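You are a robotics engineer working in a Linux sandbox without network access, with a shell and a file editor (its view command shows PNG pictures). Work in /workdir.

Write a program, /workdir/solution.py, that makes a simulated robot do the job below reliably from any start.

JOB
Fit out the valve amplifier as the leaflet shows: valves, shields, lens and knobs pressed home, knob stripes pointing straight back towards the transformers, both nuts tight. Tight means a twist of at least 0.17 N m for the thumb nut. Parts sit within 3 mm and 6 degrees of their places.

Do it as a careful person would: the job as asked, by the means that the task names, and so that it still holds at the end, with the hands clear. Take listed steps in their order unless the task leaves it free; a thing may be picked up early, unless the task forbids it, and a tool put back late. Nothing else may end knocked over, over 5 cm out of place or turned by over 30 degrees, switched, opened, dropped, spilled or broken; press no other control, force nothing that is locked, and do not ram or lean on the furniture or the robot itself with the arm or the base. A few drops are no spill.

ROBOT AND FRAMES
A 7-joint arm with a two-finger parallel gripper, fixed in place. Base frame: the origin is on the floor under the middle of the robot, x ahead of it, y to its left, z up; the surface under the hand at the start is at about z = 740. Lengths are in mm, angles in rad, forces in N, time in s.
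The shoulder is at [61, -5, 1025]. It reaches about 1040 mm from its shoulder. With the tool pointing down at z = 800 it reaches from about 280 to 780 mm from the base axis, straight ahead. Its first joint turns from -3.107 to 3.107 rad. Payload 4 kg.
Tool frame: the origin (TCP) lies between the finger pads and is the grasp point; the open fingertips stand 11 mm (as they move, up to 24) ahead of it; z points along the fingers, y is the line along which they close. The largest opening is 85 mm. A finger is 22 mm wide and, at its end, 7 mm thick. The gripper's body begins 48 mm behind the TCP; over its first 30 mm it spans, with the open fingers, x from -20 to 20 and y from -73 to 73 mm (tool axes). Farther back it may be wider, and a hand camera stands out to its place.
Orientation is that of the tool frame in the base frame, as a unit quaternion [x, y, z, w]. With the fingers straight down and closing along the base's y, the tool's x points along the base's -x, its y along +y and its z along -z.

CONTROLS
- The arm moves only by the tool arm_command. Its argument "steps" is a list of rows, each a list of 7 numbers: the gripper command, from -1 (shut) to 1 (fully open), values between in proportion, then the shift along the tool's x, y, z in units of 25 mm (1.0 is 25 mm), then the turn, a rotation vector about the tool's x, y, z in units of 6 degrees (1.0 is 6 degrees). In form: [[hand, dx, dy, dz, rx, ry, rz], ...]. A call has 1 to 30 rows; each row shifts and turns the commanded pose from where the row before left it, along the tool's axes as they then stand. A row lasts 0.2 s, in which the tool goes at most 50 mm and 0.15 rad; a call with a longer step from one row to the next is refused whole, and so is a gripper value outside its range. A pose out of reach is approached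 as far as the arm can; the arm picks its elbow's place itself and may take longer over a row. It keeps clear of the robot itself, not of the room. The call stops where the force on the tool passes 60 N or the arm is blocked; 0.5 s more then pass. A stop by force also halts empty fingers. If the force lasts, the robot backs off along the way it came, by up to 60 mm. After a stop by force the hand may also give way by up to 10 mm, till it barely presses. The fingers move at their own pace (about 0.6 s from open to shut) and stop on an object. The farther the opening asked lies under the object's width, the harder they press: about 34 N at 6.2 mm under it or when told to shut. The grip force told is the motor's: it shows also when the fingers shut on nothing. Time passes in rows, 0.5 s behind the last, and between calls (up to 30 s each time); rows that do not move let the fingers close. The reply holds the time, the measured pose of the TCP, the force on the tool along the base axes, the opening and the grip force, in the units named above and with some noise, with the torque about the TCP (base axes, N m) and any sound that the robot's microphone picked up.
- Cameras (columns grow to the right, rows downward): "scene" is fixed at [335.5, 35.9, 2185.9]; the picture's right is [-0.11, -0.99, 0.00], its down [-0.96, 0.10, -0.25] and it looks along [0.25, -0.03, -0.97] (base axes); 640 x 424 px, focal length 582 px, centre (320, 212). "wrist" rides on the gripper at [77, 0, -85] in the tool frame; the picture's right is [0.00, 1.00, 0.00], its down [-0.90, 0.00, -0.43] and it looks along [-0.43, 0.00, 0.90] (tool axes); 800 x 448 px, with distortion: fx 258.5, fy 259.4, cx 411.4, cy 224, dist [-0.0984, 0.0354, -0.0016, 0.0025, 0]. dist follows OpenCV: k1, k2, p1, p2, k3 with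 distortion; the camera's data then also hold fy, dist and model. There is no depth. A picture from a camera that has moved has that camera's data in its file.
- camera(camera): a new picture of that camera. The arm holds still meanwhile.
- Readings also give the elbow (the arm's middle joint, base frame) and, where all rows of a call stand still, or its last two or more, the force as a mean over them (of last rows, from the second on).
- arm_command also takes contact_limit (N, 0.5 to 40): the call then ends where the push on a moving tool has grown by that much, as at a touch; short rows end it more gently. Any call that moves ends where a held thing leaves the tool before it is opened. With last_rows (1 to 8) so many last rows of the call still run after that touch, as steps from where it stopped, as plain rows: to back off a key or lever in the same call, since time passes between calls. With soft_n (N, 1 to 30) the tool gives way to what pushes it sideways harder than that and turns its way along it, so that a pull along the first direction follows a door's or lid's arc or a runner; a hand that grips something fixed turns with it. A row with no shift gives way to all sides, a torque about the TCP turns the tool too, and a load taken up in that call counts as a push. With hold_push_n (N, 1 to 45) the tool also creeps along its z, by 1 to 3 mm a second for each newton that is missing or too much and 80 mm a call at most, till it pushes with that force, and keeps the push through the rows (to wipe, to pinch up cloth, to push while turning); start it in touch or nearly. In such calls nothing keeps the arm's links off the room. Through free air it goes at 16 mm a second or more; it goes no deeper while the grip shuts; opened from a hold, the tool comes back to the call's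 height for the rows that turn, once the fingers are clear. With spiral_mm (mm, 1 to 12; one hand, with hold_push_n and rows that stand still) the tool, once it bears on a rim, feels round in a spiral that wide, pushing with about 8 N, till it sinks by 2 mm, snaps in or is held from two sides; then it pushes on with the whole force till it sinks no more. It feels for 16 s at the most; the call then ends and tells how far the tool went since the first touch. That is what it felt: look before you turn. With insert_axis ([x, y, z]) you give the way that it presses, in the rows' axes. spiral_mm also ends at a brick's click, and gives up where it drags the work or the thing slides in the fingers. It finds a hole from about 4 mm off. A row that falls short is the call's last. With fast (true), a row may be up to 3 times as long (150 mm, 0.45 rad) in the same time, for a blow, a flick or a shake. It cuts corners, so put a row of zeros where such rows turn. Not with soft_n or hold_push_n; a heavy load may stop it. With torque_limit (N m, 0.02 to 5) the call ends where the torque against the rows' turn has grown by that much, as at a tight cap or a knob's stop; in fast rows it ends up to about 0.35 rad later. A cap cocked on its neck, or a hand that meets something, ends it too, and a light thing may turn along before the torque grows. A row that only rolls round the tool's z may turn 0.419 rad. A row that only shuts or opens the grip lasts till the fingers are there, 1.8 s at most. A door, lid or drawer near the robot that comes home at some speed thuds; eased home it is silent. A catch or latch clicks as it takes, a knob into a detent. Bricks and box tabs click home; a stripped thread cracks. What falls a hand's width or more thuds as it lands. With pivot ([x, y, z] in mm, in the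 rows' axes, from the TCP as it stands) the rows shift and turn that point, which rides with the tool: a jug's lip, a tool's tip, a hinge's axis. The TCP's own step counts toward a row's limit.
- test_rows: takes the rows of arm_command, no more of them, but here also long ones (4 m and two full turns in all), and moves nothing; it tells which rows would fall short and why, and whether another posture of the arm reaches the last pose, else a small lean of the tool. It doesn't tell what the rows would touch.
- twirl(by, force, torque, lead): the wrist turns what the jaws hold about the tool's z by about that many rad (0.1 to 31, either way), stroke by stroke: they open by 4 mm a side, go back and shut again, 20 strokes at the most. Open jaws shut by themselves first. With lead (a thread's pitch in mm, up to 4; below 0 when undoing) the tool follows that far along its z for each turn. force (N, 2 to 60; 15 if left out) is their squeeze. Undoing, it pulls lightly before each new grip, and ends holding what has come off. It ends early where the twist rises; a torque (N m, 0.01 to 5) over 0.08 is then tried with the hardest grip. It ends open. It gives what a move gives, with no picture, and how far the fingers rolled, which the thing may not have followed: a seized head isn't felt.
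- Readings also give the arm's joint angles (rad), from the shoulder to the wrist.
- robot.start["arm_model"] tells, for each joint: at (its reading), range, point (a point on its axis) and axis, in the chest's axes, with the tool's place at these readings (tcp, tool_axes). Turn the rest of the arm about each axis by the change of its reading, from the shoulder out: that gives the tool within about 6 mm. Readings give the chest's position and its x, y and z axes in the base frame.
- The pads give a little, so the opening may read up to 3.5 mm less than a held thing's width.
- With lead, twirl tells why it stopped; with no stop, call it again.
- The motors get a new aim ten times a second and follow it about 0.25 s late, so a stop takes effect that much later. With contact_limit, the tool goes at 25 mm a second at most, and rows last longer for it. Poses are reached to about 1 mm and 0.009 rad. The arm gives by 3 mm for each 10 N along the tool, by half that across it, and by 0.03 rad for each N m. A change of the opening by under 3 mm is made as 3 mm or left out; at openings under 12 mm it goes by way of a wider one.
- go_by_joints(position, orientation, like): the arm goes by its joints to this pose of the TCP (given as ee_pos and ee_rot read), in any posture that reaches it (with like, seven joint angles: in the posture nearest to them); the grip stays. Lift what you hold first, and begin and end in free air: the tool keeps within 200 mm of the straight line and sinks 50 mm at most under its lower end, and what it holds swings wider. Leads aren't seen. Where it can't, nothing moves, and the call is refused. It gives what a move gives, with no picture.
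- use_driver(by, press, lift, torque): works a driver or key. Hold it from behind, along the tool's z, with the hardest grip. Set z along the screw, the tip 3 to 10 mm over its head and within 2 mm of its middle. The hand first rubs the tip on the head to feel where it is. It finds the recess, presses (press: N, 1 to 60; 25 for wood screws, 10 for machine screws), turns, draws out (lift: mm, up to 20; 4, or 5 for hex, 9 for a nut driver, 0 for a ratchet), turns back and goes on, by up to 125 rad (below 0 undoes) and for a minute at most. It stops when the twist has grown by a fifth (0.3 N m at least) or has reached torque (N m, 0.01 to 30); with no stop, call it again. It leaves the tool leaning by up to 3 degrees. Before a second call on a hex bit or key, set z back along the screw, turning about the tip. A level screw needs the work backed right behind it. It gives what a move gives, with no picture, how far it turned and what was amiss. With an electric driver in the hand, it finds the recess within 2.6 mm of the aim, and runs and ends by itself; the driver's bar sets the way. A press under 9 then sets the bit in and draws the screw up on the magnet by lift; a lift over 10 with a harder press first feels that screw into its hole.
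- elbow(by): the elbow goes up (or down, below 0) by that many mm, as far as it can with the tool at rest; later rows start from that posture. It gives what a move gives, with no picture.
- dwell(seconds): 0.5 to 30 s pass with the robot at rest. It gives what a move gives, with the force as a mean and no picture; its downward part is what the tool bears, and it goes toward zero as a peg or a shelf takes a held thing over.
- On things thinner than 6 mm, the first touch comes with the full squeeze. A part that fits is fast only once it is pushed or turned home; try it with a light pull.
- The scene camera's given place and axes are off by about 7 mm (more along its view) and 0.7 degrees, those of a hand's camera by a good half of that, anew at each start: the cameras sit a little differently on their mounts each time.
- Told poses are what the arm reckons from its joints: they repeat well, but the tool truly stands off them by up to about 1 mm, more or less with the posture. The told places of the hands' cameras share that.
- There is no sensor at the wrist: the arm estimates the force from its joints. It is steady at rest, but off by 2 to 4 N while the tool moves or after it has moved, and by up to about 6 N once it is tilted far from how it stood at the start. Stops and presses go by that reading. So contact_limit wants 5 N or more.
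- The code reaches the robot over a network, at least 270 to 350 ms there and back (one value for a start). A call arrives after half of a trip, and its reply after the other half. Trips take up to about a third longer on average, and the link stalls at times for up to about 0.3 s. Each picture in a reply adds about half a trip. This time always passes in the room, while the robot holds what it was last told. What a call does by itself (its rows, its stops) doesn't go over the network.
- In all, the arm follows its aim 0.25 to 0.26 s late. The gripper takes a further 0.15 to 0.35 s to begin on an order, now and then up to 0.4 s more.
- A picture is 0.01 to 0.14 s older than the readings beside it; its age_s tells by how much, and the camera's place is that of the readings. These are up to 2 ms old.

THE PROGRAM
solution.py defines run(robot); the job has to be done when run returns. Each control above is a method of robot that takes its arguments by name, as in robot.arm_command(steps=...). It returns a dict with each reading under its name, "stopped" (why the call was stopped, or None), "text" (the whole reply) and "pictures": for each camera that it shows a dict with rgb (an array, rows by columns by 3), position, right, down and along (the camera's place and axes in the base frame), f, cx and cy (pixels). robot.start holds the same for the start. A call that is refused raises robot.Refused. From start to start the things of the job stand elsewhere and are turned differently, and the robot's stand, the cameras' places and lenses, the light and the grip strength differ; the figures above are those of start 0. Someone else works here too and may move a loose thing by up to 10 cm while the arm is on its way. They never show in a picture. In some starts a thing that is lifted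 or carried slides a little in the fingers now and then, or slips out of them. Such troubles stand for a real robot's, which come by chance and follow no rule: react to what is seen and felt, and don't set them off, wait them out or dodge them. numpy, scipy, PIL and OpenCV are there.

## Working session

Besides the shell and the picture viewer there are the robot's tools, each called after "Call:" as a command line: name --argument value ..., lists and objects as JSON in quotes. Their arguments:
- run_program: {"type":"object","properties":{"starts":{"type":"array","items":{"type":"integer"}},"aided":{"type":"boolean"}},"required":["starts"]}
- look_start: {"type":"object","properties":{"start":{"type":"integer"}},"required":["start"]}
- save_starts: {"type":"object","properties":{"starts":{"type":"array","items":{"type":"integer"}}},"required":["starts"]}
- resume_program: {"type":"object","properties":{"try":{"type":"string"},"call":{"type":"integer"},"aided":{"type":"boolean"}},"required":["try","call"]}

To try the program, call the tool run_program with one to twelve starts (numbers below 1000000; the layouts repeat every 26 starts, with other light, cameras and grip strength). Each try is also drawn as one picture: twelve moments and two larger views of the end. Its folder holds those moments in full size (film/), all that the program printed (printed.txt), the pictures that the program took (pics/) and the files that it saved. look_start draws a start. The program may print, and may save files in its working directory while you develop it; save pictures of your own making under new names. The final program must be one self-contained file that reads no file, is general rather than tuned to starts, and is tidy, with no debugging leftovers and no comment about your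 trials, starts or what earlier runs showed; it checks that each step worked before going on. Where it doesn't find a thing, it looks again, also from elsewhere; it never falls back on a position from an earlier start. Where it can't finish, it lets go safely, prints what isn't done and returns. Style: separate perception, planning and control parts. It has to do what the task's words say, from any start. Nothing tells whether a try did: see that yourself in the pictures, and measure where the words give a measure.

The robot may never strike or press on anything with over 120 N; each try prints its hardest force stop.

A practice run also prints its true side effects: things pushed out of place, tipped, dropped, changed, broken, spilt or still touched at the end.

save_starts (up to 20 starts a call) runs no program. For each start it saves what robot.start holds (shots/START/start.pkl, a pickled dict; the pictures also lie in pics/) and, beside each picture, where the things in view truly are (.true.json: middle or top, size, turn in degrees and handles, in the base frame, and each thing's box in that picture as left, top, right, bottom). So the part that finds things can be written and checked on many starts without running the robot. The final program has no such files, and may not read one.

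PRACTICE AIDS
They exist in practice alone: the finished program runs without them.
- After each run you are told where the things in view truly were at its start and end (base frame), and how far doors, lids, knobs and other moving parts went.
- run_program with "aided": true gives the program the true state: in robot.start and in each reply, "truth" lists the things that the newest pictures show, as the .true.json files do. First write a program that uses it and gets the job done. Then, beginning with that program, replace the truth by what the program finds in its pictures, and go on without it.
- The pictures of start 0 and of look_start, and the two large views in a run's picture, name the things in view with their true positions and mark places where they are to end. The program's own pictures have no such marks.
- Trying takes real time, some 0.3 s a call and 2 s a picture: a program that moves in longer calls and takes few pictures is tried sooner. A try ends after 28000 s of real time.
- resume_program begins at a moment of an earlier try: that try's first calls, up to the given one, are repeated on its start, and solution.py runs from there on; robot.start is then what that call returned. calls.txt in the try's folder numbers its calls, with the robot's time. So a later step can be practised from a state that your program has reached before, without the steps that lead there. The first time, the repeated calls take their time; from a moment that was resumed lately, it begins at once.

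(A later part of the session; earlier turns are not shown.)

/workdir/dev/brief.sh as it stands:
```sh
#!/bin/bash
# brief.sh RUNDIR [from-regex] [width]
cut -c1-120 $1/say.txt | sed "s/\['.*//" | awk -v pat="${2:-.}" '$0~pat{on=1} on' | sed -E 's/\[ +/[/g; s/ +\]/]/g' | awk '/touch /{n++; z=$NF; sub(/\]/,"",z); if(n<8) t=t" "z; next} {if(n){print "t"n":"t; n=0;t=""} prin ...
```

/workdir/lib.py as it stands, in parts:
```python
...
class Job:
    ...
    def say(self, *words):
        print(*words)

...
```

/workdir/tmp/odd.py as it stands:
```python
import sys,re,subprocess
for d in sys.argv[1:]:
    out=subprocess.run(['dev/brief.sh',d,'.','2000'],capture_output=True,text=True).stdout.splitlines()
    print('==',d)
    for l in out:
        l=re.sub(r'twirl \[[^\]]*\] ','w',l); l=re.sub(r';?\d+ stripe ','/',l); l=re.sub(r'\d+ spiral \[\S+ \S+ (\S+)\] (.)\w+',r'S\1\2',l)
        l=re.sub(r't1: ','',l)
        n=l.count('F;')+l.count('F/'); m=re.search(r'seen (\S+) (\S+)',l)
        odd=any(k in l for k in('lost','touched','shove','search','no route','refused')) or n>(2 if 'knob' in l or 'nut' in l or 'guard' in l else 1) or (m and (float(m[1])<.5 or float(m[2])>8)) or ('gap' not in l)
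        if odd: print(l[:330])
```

Call:
run_program --starts '[106,107,108,109,110,111,112,113]' --aided true

```text
start 106: the program ran to its end; ended at 2459 s after 1108 calls; force stops 0; side effects: none; picture: runs/040_start106/film.png
truly, at the start (base frame, mm): valve amplifier middle [675.0, -60.0, 821.0], turned -90.0 degrees; valve guard middle [681.0, -428.0, 757.0], turned -113.0 degrees; small valve middle [352.0, 49.0, 750.0], turned 140.0 degrees; small valve middle [523.0, 6.0, 750.0], turned -86.0 degrees; small valve middle [673.0, 254.0, 773.0], turned 178.0 degrees; output valve middle [901.0, 331.0, 755.0], turned -17.0 degrees; output valve middle [389.0, 98.0, 755.0], turned -169.0 degrees; rectifier valve middle [719.0, 410.0, 758.0], turned 57.0 degrees; valve shield middle [794.0, 227.0, 754.0], turned 84.0 degrees; valve shield middle [472.0, 126.0, 754.0], turned -37.0 degrees; valve shield middle [374.0, -11.0, 754.0], turned 16.0 degrees; amplifier knob middle [412.0, -156.0, 748.0], turned 145.0 degrees; amplifier knob middle [509.0, -332.0, 748.0], turned -116.0 degrees; amplifier knob middle [548.0, -279.0, 748.0], turned -95.0 degrees; amplifier knob middle [566.0, -367.0, 748.0], turned -18.0 degrees; lamp lens middle [589.0, -407.0, 748.0], turned -102.0 degrees
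truly, at the end (base frame, mm): valve amplifier middle [675.0, -60.0, 821.0], turned -90.0 degrees; valve guard middle [686.0, -60.0, 889.0], turned -90.0 degrees; output valve middle [687.0, 2.0, 829.0], turned 167.0 degrees; output valve middle [687.0, -60.0, 829.0], turned 123.0 degrees; rectifier valve middle [688.0, -121.0, 831.0], turned 7.0 degrees; valve shield middle [633.0, 15.0, 819.0], turned 150.0 degrees; valve shield middle [633.0, -45.0, 819.0], turned 118.0 degrees; valve shield middle [633.0, -105.0, 819.0], turned -133.0 degrees; amplifier knob middle [412.0, -156.0, 748.0], turned 145.0 degrees; amplifier knob middle [509.0, -332.0, 748.0], turned -116.0 degrees; amplifier knob middle [548.0, -279.0, 748.0], turned -95.0 degrees; amplifier knob middle [566.0, -367.0, 748.0], turned -18.0 degrees; lamp lens middle [589.0, -407.0, 748.0], turned -102.0 degrees; thumb nut middle [683.0, 83.0, 800.0], turned -62.0 degrees; thumb nut middle [687.0, -172.0, 899.0], turned -134.0 degrees; short diffuser block middle [590.0, 505.0, 763.0], turned -93.0 degrees
Stopped: a thumb nut could not be found or fitted
Not fitted: thumb nut, knob, knob, knob, knob, lamp lens

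start 107: the program ran to its end; ended at 1946 s after 783 calls; force stops 0; side effects: none; picture: runs/040_start107/film.png
truly, at the start (base frame, mm): valve amplifier middle [675.0, -60.0, 821.0], turned -90.0 degrees; valve guard middle [778.0, -415.0, 757.0], turned -92.0 degrees; small valve middle [533.0, 168.0, 750.0], turned 11.0 degrees; small valve middle [618.0, 392.0, 750.0], turned -129.0 degrees; small valve middle [742.0, 312.0, 750.0], turned 143.0 degrees; output valve middle [834.0, 396.0, 755.0], turned 115.0 degrees; output valve middle [776.0, 182.0, 755.0], turned -96.0 degrees; rectifier valve middle [451.0, 279.0, 758.0], turned 25.0 degrees; valve shield middle [786.0, 274.0, 754.0], turned -40.0 degrees; valve shield middle [448.0, 93.0, 754.0], turned -114.0 degrees; valve shield middle [463.0, 24.0, 754.0], turned 16.0 degrees; amplifier knob middle [493.0, -151.0, 748.0], turned -172.0 degrees; amplifier knob middle [606.0, -313.0, 748.0], turned -117.0 degrees; amplifier knob middle [666.0, -374.0, 748.0], turned -171.0 degrees; amplifier knob middle [686.0, -443.0, 748.0], turned -86.0 degrees; lamp lens middle [609.0, -497.0, 748.0], turned 84.0 degrees
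truly, at the end (base frame, mm): valve amplifier middle [675.0, -60.0, 821.0], turned -90.0 degrees; valve guard middle [687.0, -61.0, 889.0], turned -90.0 degrees; small valve middle [633.0, -105.0, 813.0], turned 30.0 degrees; small valve middle [634.0, -45.0, 813.0], turned 48.0 degrees; small valve middle [633.0, 15.0, 813.0], turned 9.0 degrees; output valve middle [687.0, 3.0, 829.0], turned 153.0 degrees; output valve middle [687.0, -60.0, 829.0], turned 47.0 degrees; rectifier valve middle [687.0, -122.0, 831.0], turned 96.0 degrees; valve shield middle [633.0, 15.0, 819.0], turned 109.0 degrees; valve shield middle [633.0, -105.0, 819.0], turned -128.0 degrees; valve shield middle [633.0, -45.0, 819.0], turned 166.0 degrees; amplifier knob middle [590.0, -138.0, 803.0], turned -90.0 degrees; amplifier knob middle [590.0, -76.0, 803.0], turned -90.0 degrees; amplifier knob middle [590.0, 48.0, 803.0], turned -91.0 degrees; amplifier knob middle [590.0, -14.0, 803.0], turned -90.0 degrees; lamp lens middle [590.0, -184.0, 802.0], turned 143.0 degrees
All parts are fitted and both nuts are tight.

start 108: the program ran to its end; ended at 2171 s after 871 calls; force stops 0; side effects: none; picture: runs/040_start108/film.png
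truly, at the start (base frame, mm): valve amplifier middle [675.0, -60.0, 821.0], turned -90.0 degrees; valve guard middle [784.0, -393.0, 757.0], turned -81.0 degrees; small valve middle [531.0, 179.0, 750.0], turned -32.0 degrees; small valve middle [387.0, 235.0, 750.0], turned 99.0 degrees; small valve middle [692.0, 191.0, 750.0], turned -27.0 degrees; output valve middle [400.0, 173.0, 755.0], turned -13.0 degrees; output valve middle [466.0, -31.0, 755.0], turned 25.0 degrees; rectifier valve middle [849.0, 244.0, 758.0], turned 32.0 degrees; valve shield middle [748.0, 255.0, 754.0], turned -172.0 degrees; valve shield middle [872.0, 403.0, 754.0], turned 139.0 degrees; valve shield middle [477.0, 103.0, 754.0], turned 2.0 degrees; amplifier knob middle [559.0, -255.0, 748.0], turned 18.0 degrees; amplifier knob middle [673.0, -338.0, 748.0], turned -160.0 degrees; amplifier knob middle [611.0, -395.0, 748.0], turned -77.0 degrees; amplifier knob middle [452.0, -509.0, 748.0], turned -76.0 degrees; lamp lens middle [548.0, -359.0, 748.0], turned -131.0 degrees
truly, at the end (base frame, mm): valve amplifier middle [675.0, -60.0, 821.0], turned -90.0 degrees; valve guard middle [687.0, -60.0, 889.0], turned -90.0 degrees; small valve middle [633.0, -45.0, 813.0], turned 106.0 degrees; small valve middle [634.0, -105.0, 813.0], turned 147.0 degrees; output valve middle [687.0, -60.0, 829.0], turned 107.0 degrees; output valve middle [687.0, 2.0, 829.0], turned 77.0 degrees; rectifier valve middle [687.0, -122.0, 831.0], turned 93.0 degrees; valve shield middle [633.0, -45.0, 819.0], turned 75.0 degrees; valve shield middle [633.0, 15.0, 819.0], turned 150.0 degrees; valve shield middle [633.0, -105.0, 819.0], turned -163.0 degrees; amplifier knob middle [590.0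, -138.0, 803.0], turned -91.0 degrees; amplifier knob middle [590.0, -14.0, 803.0], turned -90.0 degrees; amplifier knob middle [590.0, 48.0, 803.0], turned -91.0 degrees; amplifier knob middle [590.0, -76.0, 803.0], turned -91.0 degrees; lamp lens middle [590.0, -184.0, 802.0], turned -117.0 degrees; thumb nut middle [687.0, -172.0, 899.0], turned 136.0 degrees
All parts are fitted and both nuts are tight.

start 109: the program ran to its end; ended at 1731 s after 736 calls; force stops 0; side effects: none; picture: runs/040_start109/film.png
truly, at the start (base frame, mm): valve amplifier middle [625.0, -260.0, 821.0], turned -90.0 degrees; valve guard middle [691.0, -616.0, 757.0], turned -79.0 degrees; small valve middle [864.0, 115.0, 750.0], turned -107.0 degrees; small valve middle [446.0, 135.0, 750.0], turned 172.0 degrees; small valve middle [439.0, -234.0, 750.0], turned -98.0 degrees; output valve middle [839.0, 172.0, 755.0], turned 128.0 degrees; output valve middle [380.0, -141.0, 755.0], turned 15.0 degrees; rectifier valve middle [683.0, 170.0, 758.0], turned -52.0 degrees; valve shield middle [759.0, 27.0, 754.0], turned 67.0 degrees; valve shield middle [452.0, -158.0, 754.0], turned -23.0 degrees; valve shield middle [713.0, -48.0, 754.0], turned -92.0 degrees; amplifier knob middle [587.0, -468.0, 748.0], turned 135.0 degrees; amplifier knob middle [512.0, -490.0, 748.0], turned -145.0 degrees; amplifier knob middle [485.0, -582.0, 748.0], turned 25.0 degrees; amplifier knob middle [455.0, -660.0, 748.0], turned 98.0 degrees; lamp lens middle [563.0, -625.0, 748.0], turned -154.0 degrees
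truly, at the end (base frame, mm): valve amplifier middle [625.0, -260.0, 821.0], turned -90.0 degrees; valve guard middle [638.0, -259.0, 889.0], turned -90.0 degrees; small valve middle [583.0, -185.0, 813.0], turned 35.0 degrees; small valve middle [583.0, -305.0, 813.0], turned 154.0 degrees; small valve middle [584.0, -245.0, 813.0], turned 112.0 degrees; output valve middle [637.0, -198.0, 829.0], turned 167.0 degrees; output valve middle [637.0, -260.0, 829.0], turned 107.0 degrees; rectifier valve middle [637.0, -322.0, 831.0], turned 91.0 degrees; valve shield middle [583.0, -185.0, 819.0], turned 120.0 degrees; valve shield middle [583.0, -305.0, 819.0], turned -152.0 degrees; valve shield middle [583.0, -245.0, 819.0], turned 134.0 degrees; amplifier knob middle [540.0, -276.0, 803.0], turned -90.0 degrees; amplifier knob middle [540.0, -338.0, 803.0], turned -92.0 degrees; amplifier knob middle [540.0, -214.0, 803.0], turned -91.0 degrees; amplifier knob middle [540.0, -152.0, 803.0], turned -89.0 degrees; lamp lens middle [540.0, -384.0, 802.0], turned -124.0 degrees
All parts are fitted and both nuts are tight.

start 110: the program ran to its end; ended at 1565 s after 612 calls; force stops 0; side effects: none; picture: runs/040_start110/film.png
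truly, at the start (base frame, mm): valve amplifier middle [625.0, -60.0, 821.0], turned -90.0 degrees; valve guard middle [663.0, -413.0, 757.0], turned -82.0 degrees; small valve middle [765.0, 317.0, 750.0], turned -15.0 degrees; small valve middle [478.0, 37.0, 750.0], turned -144.0 degrees; small valve middle [664.0, 359.0, 750.0], turned -57.0 degrees; output valve middle [487.0, 389.0, 755.0], turned -8.0 degrees; output valve middle [658.0, 166.0, 755.0], turned 20.0 degrees; rectifier valve middle [635.0, 279.0, 758.0], turned 5.0 degrees; valve shield middle [350.0, 193.0, 754.0], turned -42.0 degrees; valve shield middle [806.0, 202.0, 754.0], turned -70.0 degrees; valve shield middle [381.0, 55.0, 754.0], turned 151.0 degrees; amplifier knob middle [529.0, -261.0, 748.0], turned -59.0 degrees; amplifier knob middle [484.0, -333.0, 748.0], turned -177.0 degrees; amplifier knob middle [410.0, -357.0, 748.0], turned -133.0 degrees; amplifier knob middle [546.0, -353.0, 748.0], turned 171.0 degrees; lamp lens middle [463.0, -397.0, 748.0], turned 63.0 degrees
truly, at the end (base frame, mm): valve amplifier middle [625.0, -60.0, 821.0], turned -90.0 degrees; valve guard middle [637.0, -60.0, 889.0], turned -90.0 degrees; small valve middle [583.0, -105.0, 813.0], turned 148.0 degrees; small valve middle [582.0, -44.0, 813.0], turned 50.0 degrees; output valve middle [638.0, -60.0, 829.0], turned 107.0 degrees; output valve middle [637.0, 2.0, 829.0], turned -178.0 degrees; rectifier valve middle [637.0, -122.0, 831.0], turned 15.0 degrees; valve shield middle [583.0, -45.0, 819.0], turned 146.0 degrees; valve shield middle [583.0, 15.0, 819.0], turned 107.0 degrees; valve shield middle [583.0, -105.0, 819.0], turned -136.0 degrees; amplifier knob middle [540.0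, -76.0, 803.0], turned -91.0 degrees; amplifier knob middle [540.0, 48.0, 803.0], turned -90.0 degrees; amplifier knob middle [540.0, -138.0, 803.0], turned -91.0 degrees; amplifier knob middle [540.0, -14.0, 803.0], turned -91.0 degrees; lamp lens middle [540.0, -184.0, 802.0], turned 93.0 degrees; thumb nut middle [637.0, -172.0, 899.0], turned 21.0 degrees
All parts are fitted and both nuts are tight.

start 111: the program ran to its end; ended at 1566 s after 616 calls; force stops 0; side effects: none; picture: runs/040_start111/film.png
truly, at the start (base frame, mm): valve amplifier middle [625.0, -10.0, 821.0], turned -90.0 degrees; valve guard middle [673.0, -320.0, 757.0], turned -83.0 degrees; small valve middle [719.0, 456.0, 750.0], turned -155.0 degrees; small valve middle [519.0, 423.0, 750.0], turned 94.0 degrees; small valve middle [444.0, 112.0, 750.0], turned -4.0 degrees; output valve middle [615.0, 458.0, 755.0], turned -114.0 degrees; output valve middle [744.0, 385.0, 755.0], turned -9.0 degrees; rectifier valve middle [427.0, 311.0, 758.0], turned 55.0 degrees; valve shield middle [739.0, 289.0, 754.0], turned -165.0 degrees; valve shield middle [679.0, 202.0, 754.0], turned -19.0 degrees; valve shield middle [380.0, 184.0, 754.0], turned -82.0 degrees; amplifier knob middle [340.0, -62.0, 748.0], turned -131.0 degrees; amplifier knob middle [400.0, -202.0, 748.0], turned 176.0 degrees; amplifier knob middle [457.0, -345.0, 748.0], turned -48.0 degrees; amplifier knob middle [549.0, -411.0, 748.0], turned -68.0 degrees; lamp lens middle [501.0, -316.0, 748.0], turned 99.0 degrees
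truly, at the end (base frame, mm): valve amplifier middle [625.0, -10.0, 821.0], turned -90.0 degrees; valve guard middle [638.0, -10.0, 889.0], turned -90.0 degrees; small valve middle [583.0, 5.0, 813.0], turned -176.0 degrees; small valve middle [583.0, -55.0, 813.0], turned 145.0 degrees; small valve middle [583.0, 65.0, 813.0], turned 28.0 degrees; output valve middle [638.0, 53.0, 829.0], turned 137.0 degrees; output valve middle [638.0, -9.0, 829.0], turned 108.0 degrees; rectifier valve middle [637.0, -72.0, 831.0], turned 89.0 degrees; valve shield middle [583.0, 5.0, 819.0], turned -119.0 degrees; valve shield middle [583.0, -55.0, 819.0], turned -100.0 degrees; valve shield middle [583.0, 65.0, 819.0], turned 136.0 degrees; amplifier knob middle [540.0, 98.0, 803.0], turned -90.0 degrees; amplifier knob middle [540.0, -88.0, 803.0], turned -91.0 degrees; amplifier knob middle [540.0, 36.0, 803.0], turned -91.0 degrees; amplifier knob middle [540.0, -26.0, 803.0], turned -91.0 degrees; lamp lens middle [540.0, -134.0, 802.0], turned 115.0 degrees
All parts are fitted and both nuts are tight.

start 112: the program ran to its end; ended at 1845 s after 805 calls; force stops 0; side effects: none; picture: runs/040_start112/film.png
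truly, at the start (base frame, mm): valve amplifier middle [725.0, -110.0, 821.0], turned -90.0 degrees; valve guard middle [836.0, -443.0, 757.0], turned -67.0 degrees; small valve middle [562.0, 62.0, 750.0], turned -138.0 degrees; small valve middle [846.0, 282.0, 750.0], turned 155.0 degrees; small valve middle [755.0, 267.0, 750.0], turned -174.0 degrees; output valve middle [548.0, -4.0, 755.0], turned -11.0 degrees; output valve middle [848.0, 149.0, 755.0], turned -37.0 degrees; rectifier valve middle [807.0, 312.0, 758.0], turned -153.0 degrees; valve shield middle [537.0, 335.0, 754.0], turned 39.0 degrees; valve shield middle [400.0, 170.0, 754.0], turned 66.0 degrees; valve shield middle [633.0, 319.0, 754.0], turned -153.0 degrees; amplifier knob middle [443.0, -219.0, 748.0], turned 127.0 degrees; amplifier knob middle [493.0, -300.0, 748.0], turned -138.0 degrees; amplifier knob middle [700.0, -455.0, 748.0], turned -46.0 degrees; amplifier knob middle [569.0, -393.0, 748.0], turned 21.0 degrees; lamp lens middle [410.0, -364.0, 748.0], turned -121.0 degrees
truly, at the end (base frame, mm): valve amplifier middle [725.0, -110.0, 821.0], turned -90.0 degrees; valve guard middle [737.0, -110.0, 889.0], turned -90.0 degrees; small valve middle [683.0, -155.0, 813.0], turned 148.0 degrees; output valve middle [737.0, -110.0, 829.0], turned 47.0 degrees; output valve middle [737.0, -48.0, 829.0], turned 79.0 degrees; rectifier valve middle [737.0, -172.0, 831.0], turned 174.0 degrees; valve shield middle [683.0, -95.0, 819.0], turned 165.0 degrees; valve shield middle [683.0, -155.0, 819.0], turned -119.0 degrees; valve shield middle [683.0, -35.0, 819.0], turned 132.0 degrees; amplifier knob middle [640.0, -188.0, 803.0], turned -90.0 degrees; amplifier knob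 middle [640.0, -126.0, 803.0], turned -91.0 degrees; amplifier knob middle [640.0, -2.0, 803.0], turned -89.0 degrees; lamp lens middle [640.0, -234.0, 802.0], turned -91.0 degrees; thumb nut middle [737.0, -222.0, 899.0], turned 148.0 degrees; thumb nut middle [737.0, 2.0, 899.0], turned -107.0 degrees; leaflet middle [981.0, -104.0, 983.0], turned -91.0 degrees
All parts are fitted and both nuts are tight.

start 113: the program ran to its end; ended at 2227 s after 898 calls; force stops 0; side effects: none; picture: runs/040_start113/film.png
truly, at the start (base frame, mm): valve amplifier middle [675.0, -10.0, 821.0], turned -90.0 degrees; valve guard middle [734.0, -376.0, 757.0], turned -113.0 degrees; small valve middle [583.0, 430.0, 750.0], turned 101.0 degrees; small valve middle [499.0, 120.0, 750.0], turned 140.0 degrees; small valve middle [479.0, -53.0, 750.0], turned -178.0 degrees; output valve middle [843.0, 338.0, 755.0], turned 86.0 degrees; output valve middle [713.0, 201.0, 755.0], turned 36.0 degrees; rectifier valve middle [440.0, 42.0, 758.0], turned 84.0 degrees; valve shield middle [424.0, 178.0, 754.0], turned 51.0 degrees; valve shield middle [882.0, 248.0, 754.0], turned -133.0 degrees; valve shield middle [788.0, 404.0, 754.0], turned -21.0 degrees; amplifier knob middle [524.0, -224.0, 748.0], turned -81.0 degrees; amplifier knob middle [518.0, -306.0, 748.0], turned -171.0 degrees; amplifier knob middle [529.0, -348.0, 748.0], turned -97.0 degrees; amplifier knob middle [626.0, -448.0, 748.0], turned 40.0 degrees; lamp lens middle [559.0, -422.0, 748.0], turned 177.0 degrees
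truly, at the end (base frame, mm): valve amplifier middle [675.0, -10.0, 821.0], turned -90.0 degrees; valve guard middle [688.0, -9.0, 889.0], turned -90.0 degrees; small valve middle [633.0, -55.0, 813.0], turned 95.0 degrees; output valve middle [687.0, -10.0, 829.0], turned 107.0 degrees; output valve middle [687.0, 52.0, 829.0], turned 123.0 degrees; rectifier valve middle [687.0, -72.0, 831.0], turned 89.0 degrees; valve shield middle [633.0, 65.0, 819.0], turned 113.0 degrees; valve shield middle [633.0, 5.0, 819.0], turned -15.0 degrees; valve shield middle [633.0, -55.0, 819.0], turned -150.0 degrees; amplifier knob middle [590.0, 98.0, 803.0], turned -88.0 degrees; amplifier knob middle [590.0, -88.0, 803.0], turned -90.0 degrees; amplifier knob middle [590.0, 36.0, 803.0], turned -90.0 degrees; amplifier knob middle [590.0, -26.0, 803.0], turned -91.0 degrees; lamp lens middle [590.0, -134.0, 802.0], turned -154.0 degrees; thumb nut middle [687.0, -122.0, 899.0], turned 76.0 degrees; thumb nut middle [687.0, 102.0, 899.0], turned 68.0 degrees
All parts are fitted and both nuts are tight.
```

```bash
cd /workdir && grep -n "thumb nut" runs/040_start106/say.txt | head -40; awk '/thumb nut/{f=1} f' runs/040_start106/say.txt | head -120; python tmp/odd.py runs/040_start1* | cut -c1-200 | head -120
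```

```text
100:440 thumb nut (112, 12) fit [ 523. -173.] 0 3.2
104:460 thumb nut (112, 12) fit [ 523. -170.] 0 3.2
108:479 thumb nut (112, 12) fetch [ 523. -204.] 2 6.5
112:497 thumb nut (112, 12) fetch [475. 240.] 1 5.7
116:517 thumb nut (112, 12) fit [475. 240.] 0 3.2
120:537 thumb nut (112, 12) fit [ 446. -337.] 0 3.3
134:579 thumb nut (-112, 12) fetch [522. 279.] 2 6.1
138:592 thumb nut search
139:621 thumb nut (-112, 12) fetch [423. 378.] 2 6.2
143:639 thumb nut (-112, 12) fetch [395. 340.] 1 6.1
147:659 thumb nut (-112, 12) fit [395. 340.] 0 3.2
151:672 thumb nut search
152:701 thumb nut search
153:730 thumb nut search
154:759 thumb nut search
155:788 thumb nut search
156:817 thumb nut search
157:846 thumb nut search
158:875 thumb nut search
159:904 thumb nut search
160:933 thumb nut search
161:962 thumb nut search
162:991 thumb nut search
163:1020 thumb nut search
164:1049 thumb nut search
165:1078 thumb nut search
440 thumb nut (112, 12) fit [ 523. -173.] 0 3.2
445   seen 0.84 moved 0.5 0 [ 0.84  0.71 -0.01]
450   gap 0.1 off [-0.8  0.5 -0.5]
452   lost 0.0 [ 523. -174. 1000.]
460 thumb nut (112, 12) fit [ 523. -170.] 0 3.2
464   seen 0.80 moved 0.4 0 [0.8  0.67 0.01]
469   gap 0.1 off [-0.5  0.6  0.1]
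471   lost 0.0 [ 522. -169.  896.]
479 thumb nut (112, 12) fetch [ 523. -204.] 2 6.5
484   seen 0.78 moved 0.1 0 [0.78 0.61 0.74]
488   gap 0.1 off [ 0.2 -0.   0.3]
494   laid [-0.4 -0.7 -1.5]
497 thumb nut (112, 12) fetch [475. 240.] 1 5.7
503   seen 0.77 moved 3.2 0 [ 0.59  0.77 -0.89]
508   gap 0.1 off [-0.5 -0.3 -0.3]
514   laid [-0.2 -0.4 -1.7]
517 thumb nut (112, 12) fit [475. 240.] 0 3.2
522   seen 0.91 moved 0.5 0 [0.91 0.75 0.  ]
527   gap 0.1 off [0.9 0.3 0.4]
529   lost 0.0 [476. 239. 902.]
537 thumb nut (112, 12) fit [ 446. -337.] 0 3.3
541   seen 0.91 moved 0.1 0 [0.91 0.74 0.01]
545   gap 0.1 off [ 0.2 -0.1 -0.2]
552   touch [-0.1 -0.1  6.1]
555    push 11 0.2
556   press [ 0.1 -0.1  6. ] False
564   twirl [-0.1 -0.3 -0.4] 0 [':', '6.004', 'strokes:', '4']
566   twirl [ 0.2 -0.6 -0.4] 0 [':', '6.004', 'strokes:', '4']
568   twirl [-0.1 -0.9  0.2] 0 [':', '6.004', 'strokes:', '4']
570   twirl [-0.1 -0.4 -0.4] 0 [':', '6.004', 'strokes:', '4']
572   twirl [-0.  -0.3 -1.3] 0 [':', '6.004', 'strokes:', '3']
574   twirl [-0.4 -0.5 -0.7] 0 [':', '6.004', 'strokes:', '3']
576   twirl [ 0.2 -0.4  0.1] 1 [':', '1.641', 'strokes:', '3', 'stopped:', 'the', 'twist', 'at', 'the', 'wrist', 'rose', 'to', 'the', 'torque', 'asked', 'for']
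577   twirl [-0.  -0.2  0.1] 2 [':', '0.017', 'strokes:', '2', 'stopped:', 'the', 'twist', 'at', 'the', 'wrist', 'rose', 'to', 'the', 'torque', 'asked', 'for']
579 thumb nut (-112, 12) fetch [522. 279.] 2 6.1
584   seen 0.80 moved 0.3 0 [0.8  0.59 1.04]
589   gap 0.1 off [0.5 0.4 0.5]
592   lost 0.0 [453. 285. 938.]
592 thumb nut search
621 thumb nut (-112, 12) fetch [423. 378.] 2 6.2
625   seen 0.79 moved 0.1 0 [0.79 0.59 0.43]
630   gap -0.6 off [-0.1  0.1 -0.2]
636   laid [-0.2  0.2 -2.3]
639 thumb nut (-112, 12) fetch [395. 340.] 1 6.1
645   seen 0.88 moved 4.2 1 [ 0.68  0.88 -0.69]
650   gap 0.1 off [-0.8 -0.4  0.1]
656   laid [-0.4 -0.1 -2.7]
659 thumb nut (-112, 12) fit [395. 340.] 0 3.2
664   seen 0.76 moved 2.0 0 [ 0.76  0.66 -0.01]
669   gap 0.1 off [-0.9 -0.4 -0.4]
672   lost 0.0 [ 671.   89. 1003.]
672 thumb nut search
701 thumb nut search
730 thumb nut search
759 thumb nut search
788 thumb nut search
817 thumb nut search
846 thumb nut search
875 thumb nut search
904 thumb nut search
933 thumb nut search
962 thumb nut search
991 thumb nut search
1020 thumb nut search
1049 thumb nut search
1078 thumb nut search
peak MB 430
== runs/040_start106
223 small valve (-75, -42) fit [673. 254.] 0 2.3;seen 0.57 2.2 11 None;gap -0.4;9.8;p10.F;S5.4F;9.;p8.4F;S5.4F;16.1;p16.1F;S8.9F;9.7;p9.6F;9.1;p9.4F;9.9;p9.6F;9.8;p9.5F;9.5;p-3.1T
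440 thumb nut (112, 12) fit [523. -173.] 0 3.2;seen 0.84 0.5 0 [0.84 0.71 -0.01];gap 0.1;452 lost 0.0 [523. -174. 1000.]
460 thumb nut (112, 12) fit [523. -170.] 0 3.2;seen 0.80 0.4 0 [0.8 0.67 0.01];gap 0.1;471 lost 0.0 [522. -169. 896.]
517 thumb nut (112, 12) fit [475. 240.] 0 3.2;seen 0.91 0.5 0 [0.91 0.75 0.];gap 0.1;529 lost 0.0 [476. 239. 902.]
579 thumb nut (-112, 12) fetch [522. 279.] 2 6.1;seen 0.80 0.3 0 [0.8 0.59 1.04];gap 0.1;592 lost 0.0 [453. 285. 938.]
592 thumb nut search
659 thumb nut (-112, 12) fit [395. 340.] 0 3.2;seen 0.76 2.0 0 [0.76 0.66 -0.01];gap 0.1;672 lost 0.0 [671. 89. 1003.]
672 thumb nut search
701 thumb nut search
730 thumb nut search
759 thumb nut search
788 thumb nut search
817 thumb nut search
846 thumb nut search
875 thumb nut search
904 thumb nut search
933 thumb nut search
962 thumb nut search
991 thumb nut search
1020 thumb nut search
1049 thumb nut search
1078 thumb nut search;peak MB 430;

== runs/040_start107
39 output valve (0, 12) fit [775. 180.] 0 4.4;seen 0.81 2.6 2 None;gap 0.2;51 refused [0.2 0.7 -0.2 1.2 0.7 0.7 -0.9] [0.2 0.4 -0. 1.9 1.6 0.5 1.1];8.3;p-0.9T
87 output valve (-62, 12) fit [395. 441.] 0 5.3;seen 0.83 0.9 1 None;gap -0.3;13.;p12.9F;13.1;p13.1F;15.3;p14.9F;15.8;p15.9F;15.8;p15.7F;15.8;p15.8F;15.6;p15.6F;laid [-0.6 -0.2 1.4]
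197 rectifier valve (62, 12) fit [451. 279.] 0 6.5;seen 0.81 0.4 1 None;gap 0.2;10.8;p10.6F;10.5;p10.5F;10.6;p10.5F;8.6;p-0.5T
349 small valve (-75, -42) fit [435. 301.] 0 5.3;seen 0.84 5.8 0 None;gap -0.2;363 refused [1.3 0.8 0.1 1.4 0.8 1.6 -2.3] [0.3 0.5 0. 1.5 0.6 0.9 1.8];8.;p1.3T
416 valve shield (-15, -42) fit [462. 24.] 0 7.0;seen 0.82 0.5 0 None;gap -0.2;431 refused [0.1 0.5 0.2 1.7 1.1 1.2 -1.1] [-0.1 0.3 -0.2 2.3 2.4 0.6 0.5];11.;p-0.9T

== runs/040_start108
117 rectifier valve (62, 12) fit [395. 360.] 0 6.8;seen 0.79 1.6 1 None;gap -0.1;9.6;p9.5F;10.;p9.9F;10.2;p9.9F;9.1;p9.F;9.8;p9.8F;9.4;p9.5F;9.8;p9.7F;laid [-0.7 -0.4 -1.5]
288 small valve (-75, -42) shove [691. 190.] 0 0;seen 0.68 0.5 2 None;299 shoved [0.3 0. 6.9]
335 valve shield (45, -42) fit [476. 101.] 0 4.8;seen 0.79 0.4 1 None;gap -0.1;13.4;p13.1F;13.;p13.1F;12.8;p12.2F;11.9;p11.9F;11.9;p11.9F;12.3;p12.5F;12.1;p12.6F;11.7;p11.F;-0.5;p-10.9T
422 valve shield (-15, -42) fit [749. 253.] 0 5.9;seen 0.83 0.9 2 None;gap -0.1;436 lost 0.0 [703. 194. 977.]
436 valve shield search
482 valve shield (-15, -42) fit [395. 380.] 0 4.7;seen 0.75 8.2 1 None;gap -0.9;11.4;p11.4F;11.3;p-1.1T

== runs/040_start109
197 small valve (-75, -42) fit [863. 115.] 0 5.2;seen 0.81 2.2 0 None;gap -0.1;211 refused [0.2 1. 0. 0.6 0.3 1.1 -0.6] [0.2 0.5 -0. 2. 1.5 0.9 0.8];5.7;p-0.9T
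278 valve shield (-15, -42) fit [396. -340.] 0 5.4;seen 0.83 10.1 4 None;gap -0.4;291 refused [-1.5 0.5 -0.2 1.8 -0.9 1.2 2.2] [-0.5 0.4 0.2 1.8 -0.9 0.6 -1.8];12.5;p12.4F;12.4;p11.8F;12.8;p13.1F;13.1
387 valve shield (-75, -42) fit [759. 26.] 0 7.1;seen 0.91 0.5 1 None;gap -0.9;400 refused [0.3 1. 0.1 0.5 0.4 1.7 -2.2] [0.2 0.6 -0. 1.8 1.3 1.2 0.7];11.6;p11.6F;11.6;p10.9F;11.4;p11.8F;11.4;p11.F;11
580 knob (78, -85) fit [513. -491.] 0 2.6;seen 0.86 0.6 0 [0.86 0.55 -0.57];gap 0.0/0.0;10.3;p11.F;S9.7F;9.9;p9.9F;S0.2F/0.0;p-1.3T

== runs/040_start110
324 valve shield (-75, -42) fit [345. 450.] 0 4.0;seen 0.81 1.5 1 None;gap -0.9;10.5;p10.F;10.3;p10.1F;-0.3;p-1.8T

== runs/040_start111
39 output valve (-62, 12) fit [613. 456.] 0 5.3;seen 0.83 2.2 1 None;gap 0.1;5.5;p8.5F;9.5;p9.3F;8.8;p8.9F;8.9;p-1.5T
91 output valve (0, 12) fit [742. 385.] 0 4.2;seen 0.79 3.7 2 None;gap 0.1;104 refused [0.3 1. 0. 0.5 -0.6 1.3 1.2] [-0.4 0.4 0. 2. -1.5 0.7 -1.];9.7;p-0.1T
298 valve shield (45, -42) fit [394. 340.] 0 3.9;seen 0.78 10.8 3 None;gap -0.2;311 refused [0.1 0.7 -0.2 1.5 -0.8 1.5 2.3] [-0.4 0.4 0. 1.7 -0.6 1. -1.6];12.4;p0.5T

== runs/040_start112
120 rectifier valve (62, 12) fit [505. 210.] 0 6.7;seen 0.81 2.5 3 None;gap 0.3;133 lost 0.0 [481. 221. 908.]
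141 rectifier valve (62, 12) fit [475. 214.] 0 6.7;seen 0.81 0.4 0 None;gap 0.3;11.2;p11.5F;11.1;p11.1F;11.5;p11.6F;11.2;p11.2F;11.2;p11.1F;11.7;p11.2F;11.4;p11.2F;laid [-0.3 1.2 -1.9]
365 small valve (-75, -42) fit [495. -60.] 0 5.8;seen 0.84 4.6 0 None;gap -0.1;378 refused [0.1 0.3 -0. 1.8 0.5 1.1 1.6] [0.5 0.8 0. 1.5 1.3 1.3 -2.3];9.;p2.1T
472 valve shield (-75, -42) fit [634. 319.] 0 4.8;seen 0.78 1.1 4 None;gap -0.1;13.4;p13.4F;13.7;p13.5F;13.2;p13.F;13.1;p13.F;13.1;p13.F;13.1;p13.1F;13.4;p13.F;3.;p-9.8T

== runs/040_start113
282 valve shield (-75, -42) fit [424. 177.] 0 4.9;seen 0.71 0.8 2 None;gap -0.1;295 lost 0.0 [459. 156. 988.]
295 valve shield search
324 valve shield (-75, -42) fit [430. 130.] 0 4.5;seen 0.82 0.4 0 None;gap -0.1;337 refused [0.7 0.7 0.4 1.2 -0. 1.8 -2.7] [0.6 0.7 0. 1.5 1.1 1.3 1.];10.4;p10.4F;10.8;p11.1F;10.7;p11.F;10.8;p10.6F;10
428 valve shield (45, -42) fit [786. 403.] 0 4.0;seen 0.84 0.9 180 None;433 plan lost
479 valve shield (-15, -42) shove [882. 249.] 0 0;seen 0.68 1.7 0 None;494 shoved [1.2 -0.2 6.9]
504 valve shield (-15, -42) shove [869. 260.] 0 0;seen 0.85 1.1 2 None;513 shoved [0.3 0.3 0.1]
526 valve shield (-15, -42) shove [897. 254.] 0 0;seen 0.79 0.7 179 None;538 shoved [0.4 0.1 5.3]
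548 valve shield (-15, -42) shove [887. 266.] 0 0;seen 0.72 2.1 7 None;557 shoved [1.6 -0.5 0.1]
```

View /workdir/runs/040_start106/film.png

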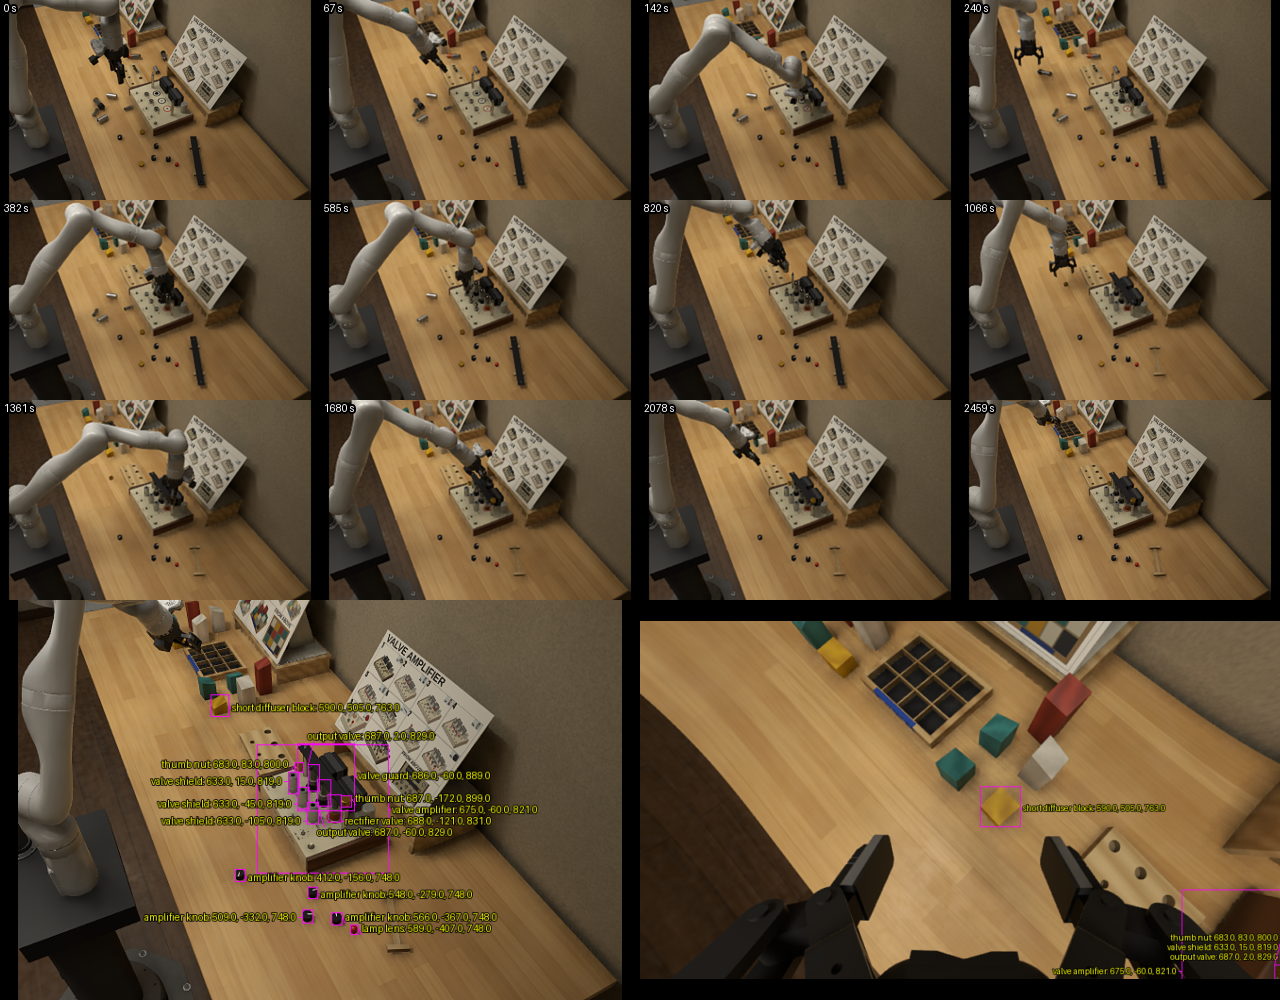

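```bash
cd /workdir && cat > tmp/l1.py <<'E'
import glob, re, collections
tot=collections.Counter(); lost=collections.Counter(); rows=[]
for f in sorted(glob.glob('runs/0[34]*/say.txt')):
    kind=None; n=0; L=[]
    for line in open(f):
        m=re.match(r'\d+ (\w[\w ]*?) \(.*?\) (fit|fetch|shove)',line)
        if m: kind=m.group(1); act=m.group(2)
        if re.match(r'\d+   gap',line): tot[kind]+=1; n+=1
        if re.match(r'\d+   lost',line): lost[kind]+=1; L.append((n,kind,act,line.split('lost')[1].strip()))
    if L: print(f[5:-8],n,L)
for k in tot: print(k,tot[k],lost[k],round(lost[k]/tot[k],3))
E
python tmp/l1.py | cut -c1-420; cat dev/data.py | head -60
```

```text
030_start1 14 [(12, 'valve shield', 'fit', '0.0 [ 454.  300. 1000.]'), (13, 'valve shield', 'fit', '0.0 [ 777.  349. 1000.]'), (14, 'valve shield', 'fit', '0.0 [790. 351. 998.]')]
030_start10 24 [(3, 'rectifier valve', 'fit', '0.0 [657. 310. 925.]')]
030_start5 21 [(13, 'thumb nut', 'fit', '0.0 [ 370. -588.  972.]'), (14, 'thumb nut', 'fit', '0.0 [ 335. -587. 1000.]')]
030_start7 21 [(5, 'small valve', 'fit', '0.0 [535. 418. 806.]')]
032_start12 27 [(18, 'valve shield', 'fit', '0.0 [579.  40. 981.]')]
032_start4 22 [(2, 'output valve', 'fit', '0.0 [473. -44. 887.]')]
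034_start94 2 [(1, 'valve guard', 'fetch', '0.0 [ 629. -631.  999.]')]
035_start16 4 [(2, 'valve guard', 'fit', '0.0 [ 386. -280. 1001.]'), (3, 'valve guard', 'fit', '0.0 [ 363. -278.  895.]'), (4, 'valve guard', 'fit', '0.0 [ 640. -322.  921.]')]
036_start21 23 [(16, 'thumb nut', 'fit', '0.0 [576. -83. 803.]')]
036_start22 31 [(15, 'thumb nut', 'fit', '0.0 [ 440. -153.  896.]'), (19, 'thumb nut', 'fit', '0.0 [ 556.  300. 1003.]'), (23, 'thumb nut', 'fit', '0.0 [ 606.  236. 1005.]')]
036_start24 45 [(16, 'knob', 'fit', '0.0 [ 522. -455.  952.]')]
036_start25 20 [(8, 'valve shield', 'fetch', '0.0 [ 419.  413. 1002.]'), (17, 'knob', 'fit', '0.0 [ 540. -408.  942.]')]
036_start49 24 [(1, 'output valve', 'fetch', '0.0 [ 747.  438. 1000.]'), (2, 'output valve', 'fetch', '0.0 [753. 442. 954.]')]
037_start13 5 [(1, None, 'fit', '0.0 [348. 395. 810.]')]
037_start5 9 [(3, None, 'fit', '0.0 [ 373. -367.  897.]'), (7, None, 'fit', '0.0 [ 356. -498.  865.]')]
037_start9 6 [(2, None, 'fit', '0.0 [404. 330. 925.]')]
038_start1 21 [(1, None, 'fit', '0.0 [ 569. -216.  863.]'), (2, None, 'fit', '0.0 [ 565. -286.  890.]')]
038_start4 20 [(4, None, 'fetch', '0.0 [ 442. -518.  896.]'), (11, 'knob', 'fetch', '0.0 [ 485. -194.  946.]')]
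038_start7 23 [(11, 'thumb nut', 'fetch', '0.0 [ 323. -358.  938.]')]
039_start22 28 [(16, 'thumb nut', 'fit', '0.0 [ 542. -455.  926.]'), (19, 'knob', 'fit', '0.0 [ 459. -213.  968.]')]
040_start106 23 [(14, 'thumb nut', 'fit', '0.0 [ 523. -174. 1000.]'), (15, 'thumb nut', 'fit', '0.0 [ 522. -169.  896.]'), (18, 'thumb nut', 'fit', '0.0 [476. 239. 902.]'), (20, 'thumb nut', 'fetch', '0.0 [453. 285. 938.]'), (23, 'thumb nut', 'fit', '0.0 [ 671.   89. 1003.]')]
040_start108 23 [(10, 'valve shield', 'fit', '0.0 [703. 194. 977.]')]
040_start112 23 [(4, 'rectifier valve', 'fit', '0.0 [481. 221. 908.]')]
040_start113 25 [(11, 'valve shield', 'fit', '0.0 [459. 156. 988.]')]
output valve 142 3 0.021
rectifier valve 84 2 0.024
small valve 208 1 0.005
valve shield 200 7 0.035
valve guard 78 4 0.051
thumb nut 134 13 0.097
knob 256 4 0.016
lamp lens 53 0 0.0
None 100 7 0.07
import sys,pickle,os; sys.path.insert(0,'/workdir')
from dev.logs import *; from dev.mont import *; from lib import *
import lib
np.set_printoptions(suppress=True,precision=2,linewidth=200)
NAMES={'output valve':OUTPUT,'rectifier valve':RECTIFIER,'small valve':SMALL,'valve shield':SHIELD,'valve guard':GUARD,'thumb nut':NUT,'amplifier knob':KNOB,'lamp lens':LENS}
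KINDS={k.name:k for k in LEAFLET_ORDER}
def folder(s): return f'/workdir/runs/{"014" if s<12 else "016" if s<19 else "017"}_start{s}'
def scene(s):
    P,T,st=shots(folder(s)); f=f'/workdir/tmp/cal{s}.pkl'
    if not os.path.exists(f):
        V=[View(p_,g,np.zeros(6)) for p_,g in P]; amp,corr=calibrate(V,find_amplifier(V[0])[1]); pickle.dump((amp.R,amp.p,corr),open(f,'wb'))
    R,p,corr=pickle.load(open(f,'rb'))
    V=[View(p_,g,corr) for p_,g in P]; parts=[]
    for t in T:
        if t['name'] in NAMES:
            k=NAMES[t['name']]; y=t['yaw']+{OUTPUT:-90,RECTIFIER:-90,SMALL:-90,KNOB:90}.get(k,0)
            parts.append((k,resting_pose(k,*t['centre'][:2],math.radians(y)),t))
    return V,Pose(R,p),parts,T,st
def save_bench(s,b,st):
    P=lambda p:None if p is None else (p.R,p.p)
    pickle.dump((P(b.amp),P(b.leaflet),P(b.riser),P(b.rack),b.strangers.heights.astype(np.int16),[(c.kind.name,P(c.pose),c.score) for c in b.loose],{k:v for k,v in st.items() if k!='pictures'}),open(f'/workdir/tmp/bench{s}.pkl','wb'))
def load_bench(s):
    a,l,ri,r,h,parts,st=pickle.load(open(f'/workdir/tmp/bench{s}.pkl','rb'))
    b=Bench(Pose(*a),Pose(*l),Pose(*ri),r and Pose(*r)); b.strangers=HeightMap(b.amp.p,h.astype(np.float32)); b.loose=[Part(KINDS[n],Pose(*p),sc) for n,p,sc in parts]
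    b.guard_rest=[c.pose for c in b.loose if c.kind is GUARD][0]
    return b,st
def draw(b,room=None):
    room=room or b.room(); im=cv2.applyColorMap(((room.heights-740)*1.6).clip(0,255).astype(np.uint8),cv2.COLORMAP_TURBO)
    for c in b.loose:
        if c.kind.lying: r,k=room.cells(c.pose([0,0,c.kind.top])); cv2.circle(im,(int(k),int(r)),5,(255,255,255),-1)
    return np.ascontiguousarray(im.transpose(1,0,2)[::-1,::-1][420:1220,130:1470])
def replay(d):
    """log, corrected views by call number, amp pose"""
    L=load(d); gap=85; P={}
    for n,name,a,r in L:
        if isinstance(r,dict):
            gap=r.get('finger_gap',gap)
            if n and r.get('pictures'): P[n]=(r['pictures']['wrist'],gap,r.get('truth'))
    f=f'{d}/cal.pkl'
    if not os.path.exists(f):
        V=[View(p,g,np.zeros(6)) for p,g,_ in list(P.values())[:17]]; amp,corr=calibrate(V,find_amplifier(V[0])[1]); pickle.dump((amp.R,amp.p,corr),open(f,'wb'))
    R,p,corr=pickle.load(open(f,'rb'))
    class VV(dict):
        def __missing__(s,n): s[n]=View(P[n][0],P[n][1],corr); s[n].truth=P[n][2]; return s[n]
    V=VV(); V.calls=list(P)
    return L,V,Pose(R,p)
def rebuild(d):
    """bench as the run's survey gave it"""
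    L=load(d); gap=85; P=[]
    first=int(open(d+'/say.txt').readline().split()[0])
    for n,name,a,r in L:
        if isinstance(r,dict):
            gap=r.get('finger_gap',gap)
            if 0<n<=first and r.get('pictures'): P.append((r['pictures']['wrist'],gap))
    V=[View(p,g,np.zeros(6)) for p,g in P]; amp,corr=calibrate(V,find_amplifier(V[0])[1]); pickle.dump((amp.R,amp.p,corr),open(d+'/cal.pkl','wb'))
    lf=find_leaflet(V,amp); b=Bench(amp,lf,fit_riser(V,lf),find_rack(V,amp,560,178)); b.loose=find_parts(V,b,b.missing(),amp.p,640)
    b.guard_rest=next(p.pose for p in b.loose if p.kind is GUARD); b.strangers=map_strangers(V,b)
    return b,V,L[0][3]
def overlay(view,room,centre,half=110,z=None,step=.5):
    """a view flattened at height z with the room's outlines"""
```

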